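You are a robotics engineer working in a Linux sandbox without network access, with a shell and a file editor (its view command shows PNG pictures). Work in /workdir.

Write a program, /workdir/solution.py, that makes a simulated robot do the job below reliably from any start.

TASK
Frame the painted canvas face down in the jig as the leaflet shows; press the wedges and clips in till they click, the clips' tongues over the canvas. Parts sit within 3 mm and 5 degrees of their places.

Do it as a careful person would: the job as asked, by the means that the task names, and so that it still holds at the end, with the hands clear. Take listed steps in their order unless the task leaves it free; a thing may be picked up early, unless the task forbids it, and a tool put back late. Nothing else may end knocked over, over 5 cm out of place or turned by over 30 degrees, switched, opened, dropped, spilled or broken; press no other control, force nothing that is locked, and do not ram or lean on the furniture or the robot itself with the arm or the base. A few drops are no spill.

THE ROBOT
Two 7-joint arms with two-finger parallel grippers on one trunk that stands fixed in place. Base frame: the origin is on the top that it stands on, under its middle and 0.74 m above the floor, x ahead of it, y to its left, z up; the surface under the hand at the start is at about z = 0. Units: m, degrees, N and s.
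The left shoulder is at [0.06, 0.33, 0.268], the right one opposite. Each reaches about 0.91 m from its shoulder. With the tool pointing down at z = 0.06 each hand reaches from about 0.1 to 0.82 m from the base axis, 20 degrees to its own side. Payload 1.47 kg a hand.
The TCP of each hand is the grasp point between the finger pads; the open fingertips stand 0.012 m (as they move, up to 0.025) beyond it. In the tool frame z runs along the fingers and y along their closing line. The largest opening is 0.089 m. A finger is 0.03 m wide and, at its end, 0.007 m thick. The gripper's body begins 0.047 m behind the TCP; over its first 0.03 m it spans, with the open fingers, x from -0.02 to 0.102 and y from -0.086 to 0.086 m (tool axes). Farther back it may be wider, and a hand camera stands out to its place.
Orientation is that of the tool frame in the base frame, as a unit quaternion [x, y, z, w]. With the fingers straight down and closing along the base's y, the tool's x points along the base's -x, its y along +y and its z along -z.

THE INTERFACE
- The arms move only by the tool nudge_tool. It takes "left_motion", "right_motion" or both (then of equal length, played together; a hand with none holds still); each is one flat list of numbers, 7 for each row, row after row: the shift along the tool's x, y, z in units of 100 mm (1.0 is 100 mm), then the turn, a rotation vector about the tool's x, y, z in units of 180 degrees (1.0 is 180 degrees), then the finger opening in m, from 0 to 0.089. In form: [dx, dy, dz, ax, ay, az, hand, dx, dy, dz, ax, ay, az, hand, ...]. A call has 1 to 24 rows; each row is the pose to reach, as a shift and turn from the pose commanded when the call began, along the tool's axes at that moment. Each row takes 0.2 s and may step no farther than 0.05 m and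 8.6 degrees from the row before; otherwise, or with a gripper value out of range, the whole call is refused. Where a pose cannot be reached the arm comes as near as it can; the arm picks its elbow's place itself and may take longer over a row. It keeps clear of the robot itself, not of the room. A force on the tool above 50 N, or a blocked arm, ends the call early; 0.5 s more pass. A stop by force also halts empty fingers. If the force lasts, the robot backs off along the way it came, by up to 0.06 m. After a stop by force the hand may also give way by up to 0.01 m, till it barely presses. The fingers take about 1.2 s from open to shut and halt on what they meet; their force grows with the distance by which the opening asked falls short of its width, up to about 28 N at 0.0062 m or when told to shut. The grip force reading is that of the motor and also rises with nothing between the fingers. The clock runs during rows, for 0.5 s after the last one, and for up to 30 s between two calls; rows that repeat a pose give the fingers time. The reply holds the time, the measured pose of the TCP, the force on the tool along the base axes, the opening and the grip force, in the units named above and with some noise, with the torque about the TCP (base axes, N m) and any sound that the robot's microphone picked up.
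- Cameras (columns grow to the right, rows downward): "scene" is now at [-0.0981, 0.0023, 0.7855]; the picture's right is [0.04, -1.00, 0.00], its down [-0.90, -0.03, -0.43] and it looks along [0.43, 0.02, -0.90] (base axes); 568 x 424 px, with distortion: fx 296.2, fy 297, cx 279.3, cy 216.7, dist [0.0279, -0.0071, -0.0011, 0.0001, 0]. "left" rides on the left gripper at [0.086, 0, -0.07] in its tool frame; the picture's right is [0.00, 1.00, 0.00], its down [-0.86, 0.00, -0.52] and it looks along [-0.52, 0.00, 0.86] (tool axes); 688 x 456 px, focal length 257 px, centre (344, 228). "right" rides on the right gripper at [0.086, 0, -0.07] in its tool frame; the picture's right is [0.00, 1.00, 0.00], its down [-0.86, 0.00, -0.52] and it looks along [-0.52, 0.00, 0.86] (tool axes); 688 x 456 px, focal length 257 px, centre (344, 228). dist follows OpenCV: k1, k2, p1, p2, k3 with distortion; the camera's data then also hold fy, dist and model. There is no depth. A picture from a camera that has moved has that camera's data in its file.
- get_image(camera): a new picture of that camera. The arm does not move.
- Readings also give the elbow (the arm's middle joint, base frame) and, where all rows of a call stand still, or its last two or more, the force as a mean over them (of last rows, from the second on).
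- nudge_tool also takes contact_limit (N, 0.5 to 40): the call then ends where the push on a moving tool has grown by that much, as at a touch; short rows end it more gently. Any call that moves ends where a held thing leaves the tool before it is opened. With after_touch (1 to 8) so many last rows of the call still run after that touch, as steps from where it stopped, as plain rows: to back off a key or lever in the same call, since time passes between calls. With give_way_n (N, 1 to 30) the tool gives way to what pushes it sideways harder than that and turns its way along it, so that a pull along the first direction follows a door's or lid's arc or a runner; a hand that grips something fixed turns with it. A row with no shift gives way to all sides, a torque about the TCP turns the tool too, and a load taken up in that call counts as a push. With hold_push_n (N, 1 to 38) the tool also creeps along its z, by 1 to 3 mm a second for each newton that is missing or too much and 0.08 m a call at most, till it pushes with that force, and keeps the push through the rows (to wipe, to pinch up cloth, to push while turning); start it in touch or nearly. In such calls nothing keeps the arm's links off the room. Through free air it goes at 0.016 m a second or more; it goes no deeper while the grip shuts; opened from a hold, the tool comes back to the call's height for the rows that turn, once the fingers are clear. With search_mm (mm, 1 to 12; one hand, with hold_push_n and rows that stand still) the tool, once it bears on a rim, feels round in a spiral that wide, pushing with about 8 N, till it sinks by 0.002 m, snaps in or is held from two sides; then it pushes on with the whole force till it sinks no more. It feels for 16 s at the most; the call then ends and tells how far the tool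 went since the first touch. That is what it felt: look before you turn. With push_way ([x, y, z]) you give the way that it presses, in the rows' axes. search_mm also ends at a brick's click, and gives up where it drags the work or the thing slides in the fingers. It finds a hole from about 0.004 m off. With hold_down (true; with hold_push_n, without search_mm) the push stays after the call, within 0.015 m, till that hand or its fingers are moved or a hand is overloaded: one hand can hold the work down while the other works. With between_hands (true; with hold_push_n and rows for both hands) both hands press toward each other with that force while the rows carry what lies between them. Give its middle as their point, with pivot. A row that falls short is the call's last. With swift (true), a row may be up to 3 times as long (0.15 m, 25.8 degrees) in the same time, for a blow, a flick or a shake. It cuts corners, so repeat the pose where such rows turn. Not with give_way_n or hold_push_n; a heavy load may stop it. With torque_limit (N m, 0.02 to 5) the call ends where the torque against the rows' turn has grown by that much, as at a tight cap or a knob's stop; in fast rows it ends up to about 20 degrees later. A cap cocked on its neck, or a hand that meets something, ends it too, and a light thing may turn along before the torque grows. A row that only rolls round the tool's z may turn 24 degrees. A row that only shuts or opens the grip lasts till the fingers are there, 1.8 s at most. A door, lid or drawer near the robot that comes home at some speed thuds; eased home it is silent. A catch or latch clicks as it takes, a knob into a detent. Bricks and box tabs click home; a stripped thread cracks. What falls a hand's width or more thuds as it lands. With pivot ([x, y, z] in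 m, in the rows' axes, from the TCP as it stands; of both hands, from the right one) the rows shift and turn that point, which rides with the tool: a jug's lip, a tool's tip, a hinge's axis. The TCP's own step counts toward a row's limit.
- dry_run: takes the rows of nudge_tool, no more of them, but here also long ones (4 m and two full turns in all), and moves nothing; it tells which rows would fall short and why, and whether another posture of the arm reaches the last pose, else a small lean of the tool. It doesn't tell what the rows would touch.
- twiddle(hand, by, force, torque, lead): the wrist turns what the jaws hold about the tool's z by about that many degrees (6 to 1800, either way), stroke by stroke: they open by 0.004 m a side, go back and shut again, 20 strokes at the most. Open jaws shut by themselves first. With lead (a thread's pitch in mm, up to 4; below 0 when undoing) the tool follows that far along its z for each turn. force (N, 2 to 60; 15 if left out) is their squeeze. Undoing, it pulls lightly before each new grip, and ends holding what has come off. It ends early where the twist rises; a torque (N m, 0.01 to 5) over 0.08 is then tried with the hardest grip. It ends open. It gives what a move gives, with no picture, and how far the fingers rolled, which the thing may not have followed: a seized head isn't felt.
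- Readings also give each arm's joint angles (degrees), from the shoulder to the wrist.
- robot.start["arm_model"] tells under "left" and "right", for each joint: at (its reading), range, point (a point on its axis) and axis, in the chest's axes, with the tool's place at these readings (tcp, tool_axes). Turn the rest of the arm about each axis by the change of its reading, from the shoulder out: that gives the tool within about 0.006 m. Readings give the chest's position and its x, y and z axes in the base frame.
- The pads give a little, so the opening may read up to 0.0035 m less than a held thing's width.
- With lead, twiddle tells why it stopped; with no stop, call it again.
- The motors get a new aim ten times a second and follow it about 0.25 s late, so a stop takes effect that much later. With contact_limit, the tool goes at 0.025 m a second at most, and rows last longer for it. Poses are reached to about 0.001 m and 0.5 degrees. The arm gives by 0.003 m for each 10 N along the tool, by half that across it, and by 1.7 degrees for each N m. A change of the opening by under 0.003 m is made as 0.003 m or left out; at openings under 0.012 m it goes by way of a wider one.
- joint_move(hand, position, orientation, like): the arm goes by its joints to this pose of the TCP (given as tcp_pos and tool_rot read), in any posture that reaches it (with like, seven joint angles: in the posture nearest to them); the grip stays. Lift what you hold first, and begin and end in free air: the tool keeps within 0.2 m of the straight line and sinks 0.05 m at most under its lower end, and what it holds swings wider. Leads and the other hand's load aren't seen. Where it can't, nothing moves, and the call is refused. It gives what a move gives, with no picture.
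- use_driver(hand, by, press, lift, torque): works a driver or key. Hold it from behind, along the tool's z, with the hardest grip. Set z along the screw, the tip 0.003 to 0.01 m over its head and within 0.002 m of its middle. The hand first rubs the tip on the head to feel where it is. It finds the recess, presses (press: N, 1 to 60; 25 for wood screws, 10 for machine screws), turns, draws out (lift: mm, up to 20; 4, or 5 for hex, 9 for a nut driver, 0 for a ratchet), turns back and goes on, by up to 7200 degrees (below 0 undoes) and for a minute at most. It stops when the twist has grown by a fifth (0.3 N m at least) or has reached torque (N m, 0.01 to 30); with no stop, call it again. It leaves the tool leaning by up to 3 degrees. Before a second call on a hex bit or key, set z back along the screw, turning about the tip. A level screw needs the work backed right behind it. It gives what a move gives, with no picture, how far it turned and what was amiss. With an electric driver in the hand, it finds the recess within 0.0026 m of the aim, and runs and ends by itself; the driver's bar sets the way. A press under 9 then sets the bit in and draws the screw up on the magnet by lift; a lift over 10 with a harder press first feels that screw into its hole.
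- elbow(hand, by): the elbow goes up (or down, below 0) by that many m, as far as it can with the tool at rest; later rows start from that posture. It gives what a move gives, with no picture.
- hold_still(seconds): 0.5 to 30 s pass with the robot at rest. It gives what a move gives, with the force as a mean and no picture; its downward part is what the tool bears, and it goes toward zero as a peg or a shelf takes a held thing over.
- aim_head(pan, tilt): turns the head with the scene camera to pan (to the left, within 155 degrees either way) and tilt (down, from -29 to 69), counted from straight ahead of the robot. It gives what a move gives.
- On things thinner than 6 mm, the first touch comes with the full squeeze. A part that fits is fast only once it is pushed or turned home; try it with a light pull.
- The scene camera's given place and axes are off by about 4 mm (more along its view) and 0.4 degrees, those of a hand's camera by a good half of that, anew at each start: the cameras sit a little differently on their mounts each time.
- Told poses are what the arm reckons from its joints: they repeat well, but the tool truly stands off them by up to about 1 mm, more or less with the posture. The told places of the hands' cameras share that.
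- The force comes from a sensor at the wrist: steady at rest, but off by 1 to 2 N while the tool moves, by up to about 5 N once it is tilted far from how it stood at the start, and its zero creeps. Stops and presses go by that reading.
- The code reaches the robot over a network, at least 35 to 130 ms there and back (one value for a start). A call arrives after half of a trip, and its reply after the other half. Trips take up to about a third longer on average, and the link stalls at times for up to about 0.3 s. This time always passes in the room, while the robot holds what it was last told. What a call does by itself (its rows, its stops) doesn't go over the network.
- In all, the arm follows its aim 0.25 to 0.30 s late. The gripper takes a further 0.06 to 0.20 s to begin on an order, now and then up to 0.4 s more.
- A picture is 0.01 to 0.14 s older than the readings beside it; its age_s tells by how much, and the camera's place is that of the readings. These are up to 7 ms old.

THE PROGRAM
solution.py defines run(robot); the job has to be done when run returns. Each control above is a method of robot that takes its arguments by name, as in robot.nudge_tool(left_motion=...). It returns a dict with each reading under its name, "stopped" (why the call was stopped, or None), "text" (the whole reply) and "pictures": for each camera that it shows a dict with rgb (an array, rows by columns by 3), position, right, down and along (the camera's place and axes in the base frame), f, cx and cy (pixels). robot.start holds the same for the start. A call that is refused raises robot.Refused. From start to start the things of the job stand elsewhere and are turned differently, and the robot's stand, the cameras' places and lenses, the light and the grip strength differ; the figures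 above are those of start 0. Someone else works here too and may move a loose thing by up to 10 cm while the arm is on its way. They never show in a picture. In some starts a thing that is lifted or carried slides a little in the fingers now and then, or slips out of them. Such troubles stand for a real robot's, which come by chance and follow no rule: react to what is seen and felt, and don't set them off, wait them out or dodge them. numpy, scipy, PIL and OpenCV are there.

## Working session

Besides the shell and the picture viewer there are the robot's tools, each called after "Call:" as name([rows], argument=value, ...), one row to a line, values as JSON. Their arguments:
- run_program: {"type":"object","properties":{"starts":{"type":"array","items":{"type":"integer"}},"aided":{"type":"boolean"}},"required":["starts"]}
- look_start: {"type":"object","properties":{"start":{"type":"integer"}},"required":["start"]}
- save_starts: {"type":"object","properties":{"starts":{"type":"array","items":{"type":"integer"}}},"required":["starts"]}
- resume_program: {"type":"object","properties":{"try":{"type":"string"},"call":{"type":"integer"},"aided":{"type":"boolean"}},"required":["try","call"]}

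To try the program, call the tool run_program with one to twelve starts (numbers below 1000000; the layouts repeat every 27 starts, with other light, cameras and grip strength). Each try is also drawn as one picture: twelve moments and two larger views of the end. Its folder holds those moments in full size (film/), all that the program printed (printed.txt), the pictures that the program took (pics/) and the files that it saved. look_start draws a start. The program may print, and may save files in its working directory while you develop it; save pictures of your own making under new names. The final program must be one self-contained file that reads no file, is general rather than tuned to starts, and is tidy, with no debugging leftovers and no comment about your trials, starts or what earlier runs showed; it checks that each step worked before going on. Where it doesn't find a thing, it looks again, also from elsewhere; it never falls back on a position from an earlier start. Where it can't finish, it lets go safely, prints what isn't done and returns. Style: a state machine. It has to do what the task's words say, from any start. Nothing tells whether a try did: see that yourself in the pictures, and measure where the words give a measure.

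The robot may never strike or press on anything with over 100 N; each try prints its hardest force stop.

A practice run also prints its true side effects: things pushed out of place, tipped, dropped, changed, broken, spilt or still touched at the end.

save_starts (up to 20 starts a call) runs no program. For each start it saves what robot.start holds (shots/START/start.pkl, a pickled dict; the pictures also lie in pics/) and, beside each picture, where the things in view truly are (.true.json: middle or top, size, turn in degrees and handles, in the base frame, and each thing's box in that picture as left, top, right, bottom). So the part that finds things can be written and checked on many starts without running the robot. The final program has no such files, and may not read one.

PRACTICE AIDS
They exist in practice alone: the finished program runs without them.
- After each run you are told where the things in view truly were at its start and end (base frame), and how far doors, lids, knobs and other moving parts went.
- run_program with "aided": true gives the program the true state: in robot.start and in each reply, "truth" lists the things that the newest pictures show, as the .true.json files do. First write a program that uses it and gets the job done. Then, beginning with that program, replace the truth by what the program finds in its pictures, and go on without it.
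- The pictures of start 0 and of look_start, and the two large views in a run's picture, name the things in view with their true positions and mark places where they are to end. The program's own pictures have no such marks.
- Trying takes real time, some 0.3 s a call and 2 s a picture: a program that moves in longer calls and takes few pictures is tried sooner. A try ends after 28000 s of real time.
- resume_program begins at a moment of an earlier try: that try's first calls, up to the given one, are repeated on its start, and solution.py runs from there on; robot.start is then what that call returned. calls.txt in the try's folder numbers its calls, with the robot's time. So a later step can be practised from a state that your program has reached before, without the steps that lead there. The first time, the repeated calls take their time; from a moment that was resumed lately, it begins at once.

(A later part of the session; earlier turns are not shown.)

```bash
cd /workdir; ls; ls src dev; wc -l src/*.py; cat src/a_geom.py
```

```text
dev
pics
runs
shots
solution.py
src
start0
dev:
S.py
base0.py
build.py
cal1.pkl
cal2.pkl
expl.py
kin0.py
m2.py
m3.py
m_all.py
m_def.py
m_jig.py
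m_o.py
meas.py
p1.py
t1.py
t2.py
t3.py
tr.py
vw.py

src:
a_geom.py
b_shapes.py
c_vision.py
d_arm.py
e_scene.py
f_plan.py
t_survey.py
  194 src/a_geom.py
  132 src/b_shapes.py
  198 src/c_vision.py
  126 src/d_arm.py
  329 src/e_scene.py
  286 src/f_plan.py
   37 src/t_survey.py
 1302 total
"""Frame the painted canvas face down in the jig: mouldings, wedges, canvas, clips.

Lengths are in mm, angles in degrees unless noted, and poses are 4x4 matrices in the base frame.
Everything is found with the two hand cameras, by fitting the edges of solid models to their
pictures. The job itself is the state machine in the class Job, at the end of the file.
"""
import heapq
import itertools
import math
from dataclasses import dataclass

import cv2
import numpy as np
from scipy.spatial import ConvexHull
from scipy.spatial.transform import Rotation

X, Y, Z = np.eye(3)


class Trouble(Exception):
    """A step did not go as planned; the job lets go, looks again and tries anew."""


# ------------------------------------------------------------------ rigid motions

def make_pose(rotation, position):
    pose = np.eye(4)
    pose[:3, :3], pose[:3, 3] = rotation, position
    return pose


def shift(x=0.0, y=0.0, z=0.0):
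    return make_pose(np.eye(3), (x, y, z))


def turn(axis, degrees):
    return twist(np.r_[0.0, 0.0, 0.0, np.asarray(axis, float) * math.radians(degrees)])


def twist(six):
    """The pose given by a shift and a rotation vector in radians."""
    return make_pose(cv2.Rodrigues(np.array(six[3:], float))[0], six[:3])


def untwist(pose):
    return np.r_[pose[:3, 3], Rotation.from_matrix(pose[:3, :3]).as_rotvec()]


def inverse(pose):
    return make_pose(pose[:3, :3].T, -pose[:3, :3].T @ pose[:3, 3])


def apply(pose, points):
    return np.asarray(points, float) @ pose[:3, :3].T + pose[:3, 3]


def apply_many(poses, points):
    return points @ poses[:, :3, :3].transpose(0, 2, 1) + poses[:, None, :3, 3]


def unit(vectors):
    return vectors / np.maximum(np.linalg.norm(vectors, axis=-1, keepdims=True), 1e-12)


def align(source, target):
    """The shortest turn that takes one unit vector to another."""
    axis = np.cross(source, target)
    if np.linalg.norm(axis) < 1e-9:
        axis = np.cross(source, Y if abs(source[1]) < 0.9 else X)
    return turn(unit(axis), math.degrees(math.acos(np.clip(source @ target, -1.0, 1.0))))


def mean_pose(poses):
    """The mean of poses that lie close together."""
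    return poses[0] @ twist(np.mean([untwist(inverse(poses[0]) @ pose) for pose in poses], axis=0))


def apart(first, second):
    """The distance and the angle between two poses."""
    gap = untwist(inverse(first) @ second)
    return np.linalg.norm(gap[:3]), math.degrees(np.linalg.norm(gap[3:]))


# ------------------------------------------------------------------ convex solids

def prism(outline, bottom, top, top_outline=None):
    top_outline = outline if top_outline is None else top_outline
    return np.array([(*p, bottom) for p in outline] + [(*p, top) for p in top_outline], float)


def box(xs, ys, zs):
    return np.array(list(itertools.product(xs, ys, zs)), float)


def circle(radius, x=0.0, y=0.0, sides=12):
    angles = (np.arange(sides) + 0.5) * 2 * np.pi / sides
    return np.c_[x + radius * np.cos(angles), y + radius * np.sin(angles)]


def loop(outline, z):
    """The segments of a closed level line."""
    corners = np.c_[np.asarray(outline, float), np.full(len(outline), z)]
    return list(zip(corners, np.roll(corners, -1, axis=0)))


class Solids:
    """Convex solids, kept as one list of bounding planes and the place where each solid begins."""

    def __init__(self, faces):
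        self.faces = list(faces)
        self.planes = np.concatenate(self.faces)
        self.starts = np.cumsum([0] + [len(planes) for planes in self.faces[:-1]])

    @classmethod
    def around(cls, corner_sets):
        return cls(np.unique(ConvexHull(c).equations.round(6) + 0.0, axis=0) for c in corner_sets)

    @classmethod
    def joined(cls, groups):
        return cls(planes for group in groups for planes in group.faces)

    def moved(self, pose):
        back = inverse(pose)
        return Solids(planes @ back for planes in self.faces)

    def distance(self, points):
        """A lower bound for each point's distance from the solids, negative inside them."""
        heights = self.planes[:, :3] @ points.reshape(-1, 3).T + self.planes[:, 3:]
        return np.maximum.reduceat(heights, self.starts).min(axis=0).reshape(points.shape[:-1])

    def hide(self, points, eye, skin=0.03):
        """Whether a solid, shrunk by skin, lies between each point and the eye."""
        depth = -(self.planes[:, :3] @ points.T + self.planes[:, 3:] + skin)
        slope = self.planes[:, :3] @ (eye - points).T
        share = depth / np.where(np.abs(slope) < 1e-9, 1e-9, slope)
        enter = np.maximum.reduceat(np.where(slope <= -1e-9, share, 0.0), self.starts)
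        leave = np.minimum.reduceat(np.where(slope > -1e-9, share, 1.0), self.starts)
        return (np.minimum(leave, 1.0) > np.maximum(enter, 0.0)).any(axis=0)


class Shape:
    """A union of convex solids with sample points along its edges and over its faces."""

    def __init__(self, corner_sets, step, lines=(), coarse=None):
        self.corner_sets = [np.asarray(corners, float) for corners in corner_sets]
        self.corners = np.concatenate(self.corner_sets)
        self.middle = (self.corners.min(axis=0) + self.corners.max(axis=0)) / 2
        self.radius = np.linalg.norm(self.corners - self.middle, axis=1).max()
        self.solids = Solids.around(self.corner_sets)
        self.coarse = self.solids if coarse is None else Solids.around(coarse)
        hulls = [ConvexHull(corners) for corners in self.corner_sets]
        self._sample_edges(hulls, lines, step)
        self._sample_faces(hulls, 1.5 * step)

    def _sample_edges(self, hulls, lines, step):
        edges = [(a, b, np.zeros(3), np.zeros(3)) for a, b in lines]
        for hull in hulls:
            normals = hull.equations[:, :3]
            for i, neighbours in enumerate(hull.neighbors):
                for j in neighbours:
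                    if j > i and normals[i] @ normals[j] < 0.9999:
                        a, b = hull.points[np.intersect1d(hull.simplices[i], hull.simplices[j])]
                        edges.append((a, b, normals[i], normals[j]))
        rows = []
        for a, b, first, second in edges:
            length = np.linalg.norm(b - a)
            count = max(int(length / step), int(length > 0.7))
            rows += [(a + (b - a) * (k + 0.5) / count, (b - a) / length, first, second)
                     for k in range(count)]
        points, tangents, first, second = np.array(rows).transpose(1, 0, 2)
        # Where solids only join, exactly half or all of a small ring around the edge is inside.
        u = unit(np.cross(tangents, (0.31, 0.53, 0.79)))
        v = np.cross(tangents, u)
        ring = np.array([points + 0.1 * (c * u + s * v) for c, s in circle(1.0, sides=36)])
        inside = (self.solids.distance(ring) < 0).sum(axis=0)
        real = ((np.abs(inside - 18) > 1) & (inside < 35)) | ~first.any(axis=1)
        self.points, self.tangents = points[real], tangents[real]
        self.sides = np.stack([first[real], second[real]])
        self.rounded = (self.sides[0] * self.sides[1]).sum(axis=1) > 0.8

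    def _sample_faces(self, hulls, step):
        random = np.random.default_rng(0)
        points, normals = [], []
        for hull in hulls:
            for triangle, plane in zip(hull.points[hull.simplices], hull.equations):
                area = np.linalg.norm(np.cross(*(triangle[1:] - triangle[0]))) / 2
                count = int(area / step ** 2 + random.random())
                points.append(random.dirichlet(np.ones(3), count) @ triangle)
                normals.append(np.tile(plane[:3], (count, 1)))
        points, normals = np.concatenate(points), np.concatenate(normals)
        outside = self.solids.distance(points + 0.1 * normals) > 0
        self.skin, self.skin_normals = points[outside], normals[outside]
```

```bash
cd /workdir; cat src/b_shapes.py src/c_vision.py
```

```text
# ------------------------------------------------------------------ the things of the job

PLATE_TOP, STOP_TOP = 12.0, 19.1
FRAME_HALF, BACK_WIDTH, BACK_TOP, LIP_TOP = 107.0, 30.0, 17.0, 7.0
POCKET_ALONG, POCKET_FLOOR, HOLE_INSET = 25.5, 7.3, 15.0
WEDGE_HEIGHT, PIN_LENGTH, CLIP_TOP = 15.0, 8.0, 12.0
CANVAS_HALF, CANVAS_OPENING, CANVAS_DEPTH, PAD_TOP = 76.0, 42.5, 17.0, 4.0
BLOCK_TOP, BLOCK_HOLES = 14.0, (-77.5, -26.0, 26.0, 77.5)
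QUARTERS = [turn(Z, 90 * k) for k in range(4)]


def jig_shape():
    """A plate with two stops on each side; the origin is under its middle."""
    plate = box((-123.6, 123.6), (-123.6, 123.6), (0, PLATE_TOP))
    section = [(107.4, PLATE_TOP), (120.5, PLATE_TOP), (120.5, STOP_TOP), (109, STOP_TOP), (107.4, 16.3)]
    stops = [apply(quarter, [(x, side * y, z) for x, z in section for y in (50, 99.7)])
             for quarter in QUARTERS for side in (-1, 1)]
    return Shape([plate] + stops, 4.0)


def moulding_shape():
    """Back up and rebate toward +y; the origin is under the middle of the outer edge."""
    def mitred(width):
        return [(s * (FRAME_HALF - y), y) for s in (-1, 1) for y in (0, width)]

    def from_corner(along, deep):
        return np.array([FRAME_HALF - (along + deep) / 2 ** 0.5, (along - deep) / 2 ** 0.5])

    near_neck, far_neck = (from_corner(POCKET_ALONG + s * 3.25, 0) for s in (-1, 1))
    near_end, far_end = (from_corner(POCKET_ALONG + s * 6.2, 11.25) for s in (-1, 1))
    foot, inner, mirror = np.array([near_end[0], 0]), mitred(BACK_WIDTH)[3], np.array([-1, 1])
    tip = np.array([(FRAME_HALF, 0), near_neck, near_end, foot])
    bands = [np.array([foot, near_end, far_end]), np.array([far_end, far_neck, inner])]
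    tops = [tip, tip * mirror] + [np.r_[band, band * mirror] for band in bands]
    lower = [prism(mitred(37), 0, LIP_TOP), prism(mitred(BACK_WIDTH), LIP_TOP, POCKET_FLOOR)]
    return Shape(lower + [prism(top, POCKET_FLOOR, BACK_TOP) for top in tops], 2.0,
                 lines=loop(circle(2.7, 0, HOLE_INSET), BACK_TOP - 1),
                 coarse=[lower[0], prism(mitred(BACK_WIDTH), LIP_TOP, BACK_TOP)])


def wedge_shape():
    """A bow tie along x; the origin is under its waist."""
    halves = [prism([(0, -2.9), (0, 2.9), (s * 10.85, -5.8), (s * 10.85, 5.8)], 0, WEDGE_HEIGHT)
              for s in (-1, 1)]
    return Shape(halves, 1.0, coarse=[np.concatenate(halves)])


def canvas_shape():
    """Face down; the origin is in the middle of the painted face."""
    outer, inner = CANVAS_HALF, CANVAS_OPENING
    bar = prism([(outer, -outer), (outer, outer), (inner, inner), (inner, -inner)], 1.5, CANVAS_DEPTH)
    return Shape([box((-outer, outer), (-outer, outer), (0, 1.5))] + [apply(q, bar) for q in QUARTERS],
                 3.0, lines=loop(circle(50.7 * 2 ** 0.5, sides=4), CANVAS_DEPTH))


def clip_shape():
    """Tongue along +x and pin down; the origin is at the root of the pin."""
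    body, tongue = box((-8, 8), (-8, 8), (0, CLIP_TOP)), box((8, 28), (-8, 8), (7.5, 10.4))
    pin = np.r_[prism(circle(2.3), -6, 0), prism(circle(1.0), -PIN_LENGTH, -6)]
    return Shape([body, tongue, pin], 1.0, coarse=[body, tongue, box((-2, 2), (-2, 2), (-PIN_LENGTH, 0))])


def block_shape():
    """A bar along x with four holes that hold clips upright."""
    holes = [line for x in BLOCK_HOLES for line in loop(circle(3.0, x), BLOCK_TOP - 1)]
    return Shape([box((-100, 100), (-20, 20), (0, BLOCK_TOP))], 3.0, lines=holes)


def leaflet_shape():
    """A board that leans back toward +x on a prop; the origin is in the middle of its foot."""
    board = [(x + thick, y, z) for x, z in ((0, 0), (147, 264)) for y in (-211, 211) for thick in (0, 3)]
    return Shape([board], 10.0, coarse=[board + [(200, y, 0) for y in (-211, 211)]])


SHAPES = {'jig': jig_shape(), 'moulding': moulding_shape(), 'wedge': wedge_shape(),
          'canvas': canvas_shape(), 'clip': clip_shape(), 'block': block_shape(),
          'leaflet': leaflet_shape(), 'pad': Shape([box((-87.5, 87.5), (-87.5, 87.5), (0, PAD_TOP))], 6.0)}
SYMMETRIES = {'jig': QUARTERS, 'canvas': QUARTERS, 'pad': QUARTERS,
              'wedge': QUARTERS[::2], 'block': QUARTERS[::2]}


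def likenesses(kind, pose):
    """All poses in which a thing of this kind looks the same as in the given one."""
    return [pose @ symmetry for symmetry in SYMMETRIES.get(kind, QUARTERS[:1])]


def nearest_likeness(kind, pose, reference):
    return max(likenesses(kind, pose), key=lambda p: np.trace(p[:3, :3].T @ reference[:3, :3]))


# ------------------------------------------------------------------ the hand, in the tool frame

WIDEST, FINGER_HALF, FINGER_THICK, PAD_LENGTH = 89.0, 15.0, 7.3, 37.0


def tip_reach(opening):
    """How far the fingertips stand beyond the TCP; the fingers swing on parallel links."""
    return math.sqrt(55.0 ** 2 - (opening / 2 - 9.0) ** 2) - 30.0


def finger_corners(opening):
    """The tip, pad, knuckle and links of both fingers, each as the corners of a convex solid."""
    gap, tip, wide = opening / 2, tip_reach(opening), (-FINGER_HALF, FINGER_HALF)
    pieces = [box(wide, (gap, gap + FINGER_THICK), (tip - 18, tip)),
              box(wide, (gap, gap + 12), (tip - PAD_LENGTH, tip - 17)),
              box((-12, 12), (gap + 2, gap + 17), (tip - 50, tip - PAD_LENGTH)),
              np.r_[box((-12, 12), (gap + 2, gap + 17), (tip - 48,)),
                    box((-12, 12), (12, 62 + gap / 4), (-53, -70))]]
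    return [piece * (1, side, 1) for piece in pieces for side in (-1, 1)]


def grid_over(corners, step):
    """Points over the faces of the box that holds these corners."""
    low, high = corners.min(axis=0), corners.max(axis=0)
    points = box(*[np.linspace(a, b, int((b - a) / step) + 2) for a, b in zip(low, high)])
    return points[((points == low) | (points == high)).any(axis=1)]


HAND_BODY = np.concatenate([grid_over(box((-20, 102), (-48, 48), (-77, -47)), 25),
                            grid_over(box((-38, 104), (-48, 48), (-150, -77)), 35),
                            grid_over(box((-38, 38), (-66, 66), (-140, -77)), 35)])


def hand_points(opening, step):
    """Points over the whole hand, at most step apart on the fingertips."""
    pieces = finger_corners(opening)
    links = [piece[:4] + share * (piece[4::2] - piece[:4]) for piece in pieces[6:] for share in (0.5, 1)]
    return np.concatenate([grid_over(piece, step) for piece in pieces[:2]]
                          + [grid_over(piece, 2.5 * step) for piece in pieces[2:6]]
                          + pieces[6:] + links + [HAND_BODY])


# ------------------------------------------------------------------ pictures and edge fitting

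BODY_ROW = 408      # the gripper's body fills the picture from about this row down


def camera_pose(picture):
    axes = np.c_[picture['right'], picture['down'], picture['along']]
    return make_pose(Rotation.from_matrix(axes).as_matrix(), 1000 * np.asarray(picture['position']))


def ramp(values, low, high):
    return np.clip((values - low) / (high - low), 0, 1)


def colour_shares(rgb):
    """For each pixel, how much it looks like the green mat, like wood, white or dark."""
    red, green, blue = np.moveaxis(cv2.GaussianBlur(rgb.astype(np.float32), (0, 0), 0.6), 2, 0)
    light = (red + green + blue) / 3
    mat = ramp((green - (red + blue) / 2) / (light + 10), 0.06, 0.15) * ramp(green / (red + 1), 0.75, 0.85)
    mat_light = np.median(light[mat > 0.9]) if (mat > 0.9).mean() > 0.03 else 65.0
    wood = (1 - mat) * ramp((red - blue) / (red + blue + 20), 0.15, 0.23) * ramp(light / mat_light, 0.6, 0.9)
    white = (1 - mat - wood) * ramp(light / min(mat_light, 100), 1.4, 1.9)
    return {'mat': mat, 'wood': wood, 'white': white, 'dark': 1 - mat - wood - white}


def sample_image(image, pixels):
    """Bilinear samples of an image at a two-dimensional array of (column, row) pairs."""
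    return cv2.remap(image, pixels.astype(np.float32), None, cv2.INTER_LINEAR,
                     borderMode=cv2.BORDER_REPLICATE)


class View:
    """One picture of a hand camera, with the place from which it was taken."""

    def __init__(self, arm, picture):
        self.arm, self.opening = arm, arm.width
        self.tool = make_pose(camera_pose(picture)[:3, :3] @ arm.mount[:3, :3].T, arm.pose[:3, 3])
        self.focal, self.centre = picture['f'], np.array([picture['cx'], picture['cy']]) - 0.5
        self.rgb = picture['rgb']
        self.size = self.rgb.shape[:2]
        self.soft = cv2.GaussianBlur(np.sqrt(self.rgb.astype(np.float32) + 4), (0, 0), 0.6)
        self.grain = float(np.median(np.linalg.norm(np.diff(self.soft[:BODY_ROW:3], axis=1), axis=2)))
        self.colours = colour_shares(self.rgb)
        self.mask_hand()

    @property
    def camera(self):
        return self.tool @ self.arm.mount @ self.arm.correction

    @property
    def eye(self):
        return self.camera[:3, 3]

    def mask_hand(self):
        """Mark the pixels that show neither the hand nor the picture's border."""
        hand = self.silhouette(finger_corners(self.opening), self.tool, self.arm.slack)
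        hand[BODY_ROW:], hand[:3], hand[:, :3], hand[:, -3:] = True, True, True, True
        self.free = ~hand

    def project(self, points):
        """The pixels of these points and their depths."""
        local = apply(inverse(self.camera), points)
        return self.centre + self.focal * local[..., :2] / np.maximum(local[..., 2:], 5.0), local[..., 2]

    def ground(self, pixel, height):
        """The point at this height that a pixel shows."""
        ray = self.camera[:3, :3] @ np.r_[(np.asarray(pixel) - self.centre) / self.focal, 1.0]
        return self.eye + ray * (height - self.eye[2]) / min(ray[2], -0.05)

    def at(self, image, pixels):
        """The nearest values of a picture-sized array."""
        column, row = np.moveaxis(np.rint(pixels).astype(int), -1, 0)
        return image[row.clip(0, self.size[0] - 1), column.clip(0, self.size[1] - 1)]

    def shows(self, points, screens=()):
        """Whether these points are in the picture, with neither the hand nor a screen before them."""
        pixels, depth = self.project(points)
        shown = (depth > 20) & self.at(self.free, pixels)
        for solids in screens:
            shown[shown] = ~solids.hide(points[shown], self.eye)
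        return shown

    def silhouette(self, corner_sets, pose, grow=0):
        """The pixels that these solids cover, widened by grow pixels."""
        mask = np.zeros(self.size, np.uint8)
        for corners in corner_sets:
            pixels, depth = self.project(apply(pose, corners))
            if depth.max() > 20:
                outline = cv2.convexHull(np.rint(pixels * 16).astype(np.int32))
                cv2.fillConvexPoly(mask, outline, 1, shift=4)
        return cv2.dilate(mask, np.ones((2 * grow + 1,) * 2, np.uint8)) > 0

    def find_edges(self, pixels, normals, reach):
        """The offset along each normal to the most likely edge within reach, and that edge's weight."""
        offsets = np.arange(-reach - 1, reach + 1.01, 0.5)
        across = pixels[:, None] + offsets[:, None] * normals[:, None]
        along = normals[:, None, ::-1] * (-1.5, 1.5)
        profile = sum(sample_image(self.soft, across + k * along) for k in (-1, 0, 1)) / 3
        slope = np.linalg.norm(profile[:, 2:] - profile[:, :-2], axis=2)
        offsets, middle = offsets[2:-2], slope[:, 1:-1]
        peaks = (middle >= slope[:, :-2]) & (middle > slope[:, 2:])
        liking = peaks * np.sqrt(np.maximum(middle - self.grain, 0)) * np.exp(-(offsets / reach) ** 2)
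        best, rows = liking.argmax(axis=1), np.arange(len(pixels))
        before, peak, after = (slope[rows, best + k] for k in range(3))
        fine = np.clip((before - after) / np.minimum(before - 2 * peak + after, -1e-6), -1, 1)
        weight = np.clip((peak - 1.5 * self.grain - 0.05) / 0.7, 0, 1) * (liking.max(axis=1) > 0)
        return offsets[best] + 0.25 * fine, weight


@dataclass
class Edges:
    """Model edge points matched in one picture; gains are pixels across the edge for each mm."""
    points: np.ndarray
    gains: np.ndarray
    offsets: np.ndarray
    weights: np.ndarray
    outline: np.ndarray     # whether each lies where the surface turns away from the camera

    def jacobian(self, frame):
        """How the edges move in the picture when the model shifts and turns in this frame."""
        moments = np.cross(self.points - frame[:3, 3], self.gains)
        return np.c_[self.gains @ frame[:3, :3], moments @ frame[:3, :3]]


def match_edges(view, shape, pose, reach, screens=()):
    camera, points = view.camera, apply(pose, shape.points)
    facing = (shape.sides * (apply(inverse(pose), camera[:3, 3]) - shape.points)).sum(axis=2) > 0
    outline = facing[0] != facing[1]
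    used = outline | ~shape.rounded
    used[used] = view.shows(points[used], [shape.solids.moved(pose), *screens])
    points, tangents = points[used], shape.tangents[used] @ pose[:3, :3].T
    if not len(points):
        return Edges(points, points, np.zeros(0), np.zeros(0), outline[used])
    pixels, depth = view.project(points)
    along = view.project(points + 0.1 * tangents)[0] - pixels
    normals = unit(along)[:, ::-1] * (-1, 1)
    gains = np.c_[normals * view.focal, -(normals * (pixels - view.centre)).sum(axis=1)] / depth[:, None]
    offsets, weights = view.find_edges(pixels, normals, reach)
    foreshortening = np.linalg.norm(along, axis=1) * depth / (0.1 * view.focal)
    return Edges(points, gains @ camera[:3, :3].T, offsets, weights * np.minimum(foreshortening, 1), outline[used])


def robust_step(jacobian, offsets, weights, spread, moved, scale):
    """A least-squares step that ignores stray edges and keeps to a prior with the given spread."""
    prior, step = (0.7 / spread) ** 2, np.zeros(len(spread))
    for widening in (3, 1.5, 1, 1):
        trust = weights / (1 + ((offsets - jacobian @ step) / (widening * scale)) ** 2) ** 2
        step = np.linalg.solve(jacobian.T @ (jacobian * trust[:, None]) + np.diag(prior),
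                               jacobian.T @ (trust * offsets) - prior * moved)
    return step


def spread_of(shifts, turns):
    return np.maximum(np.r_[shifts, np.radians(turns)], 1e-6)


LYING = spread_of((10, 10, 0), (0, 0, 15))
TUMBLED = spread_of((10, 10, 5), (10, 10, 15))


def fit_pose(shape, pose, views, spread=LYING, reaches=(5, 4, 3, 2, 2), screens=(), axes=np.eye(3)):
    """Move a model onto its edges in the pictures; spread is its freedom along and about the axes."""
    moved = np.zeros(6)
    for reach in reaches:
        frame = make_pose(axes, apply(pose, shape.middle))
        found = [match_edges(view, shape, pose, reach, screens) for view in views]
        step = robust_step(np.concatenate([edges.jacobian(frame) for edges in found]),
                           np.concatenate([edges.offsets for edges in found]),
                           np.concatenate([edges.weights for edges in found]), spread, moved, reach / 3)
        pose, moved = frame @ twist(step) @ inverse(frame) @ pose, moved + step
    return pose


def edge_support(shape, pose, view, screens=()):
    """The share of a model's edges that a picture bears out, for the worst of three directions."""
    edges = match_edges(view, shape, pose, 3, screens)
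    support = np.minimum(4 * edges.weights, 1) * np.exp(-(edges.offsets / 1.5) ** 2)
    bearing = (unit(edges.gains) @ pose[:3, :3]) ** 2 * np.where(edges.outline, 1.0, 0.3)[:, None]
    slack = 0.01 * bearing.sum() + 1e-6
    return ((support @ bearing + slack * support.sum() / max(len(support), 1)) / (bearing.sum(axis=0) + slack)).min()


def calibrate(arm, jig_pose, views):
    """Find how a hand camera truly sits on its mount from pictures of the jig; gives the jig's pose."""
    spread = np.r_[LYING, spread_of((3, 3, 4), (0.4, 0.4, 0.4))]
    moved = np.zeros(12)
    for reach in (10, 8, 6, 4, 3, 2, 2):
        frame = shift(*jig_pose[:3, 3])
        found = [match_edges(view, SHAPES['jig'], jig_pose, reach) for view in views]
        jacobian = np.concatenate([np.c_[edges.jacobian(frame), -edges.jacobian(view.camera)]
                                   for edges, view in zip(found, views)])
        step = robust_step(jacobian, np.concatenate([edges.offsets for edges in found]),
                           np.concatenate([edges.weights for edges in found]), spread, moved, reach / 3)
        jig_pose, moved = frame @ twist(step[:6]) @ inverse(frame) @ jig_pose, moved + step
        arm.correction = arm.correction @ twist(step[6:])
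    return jig_pose
```

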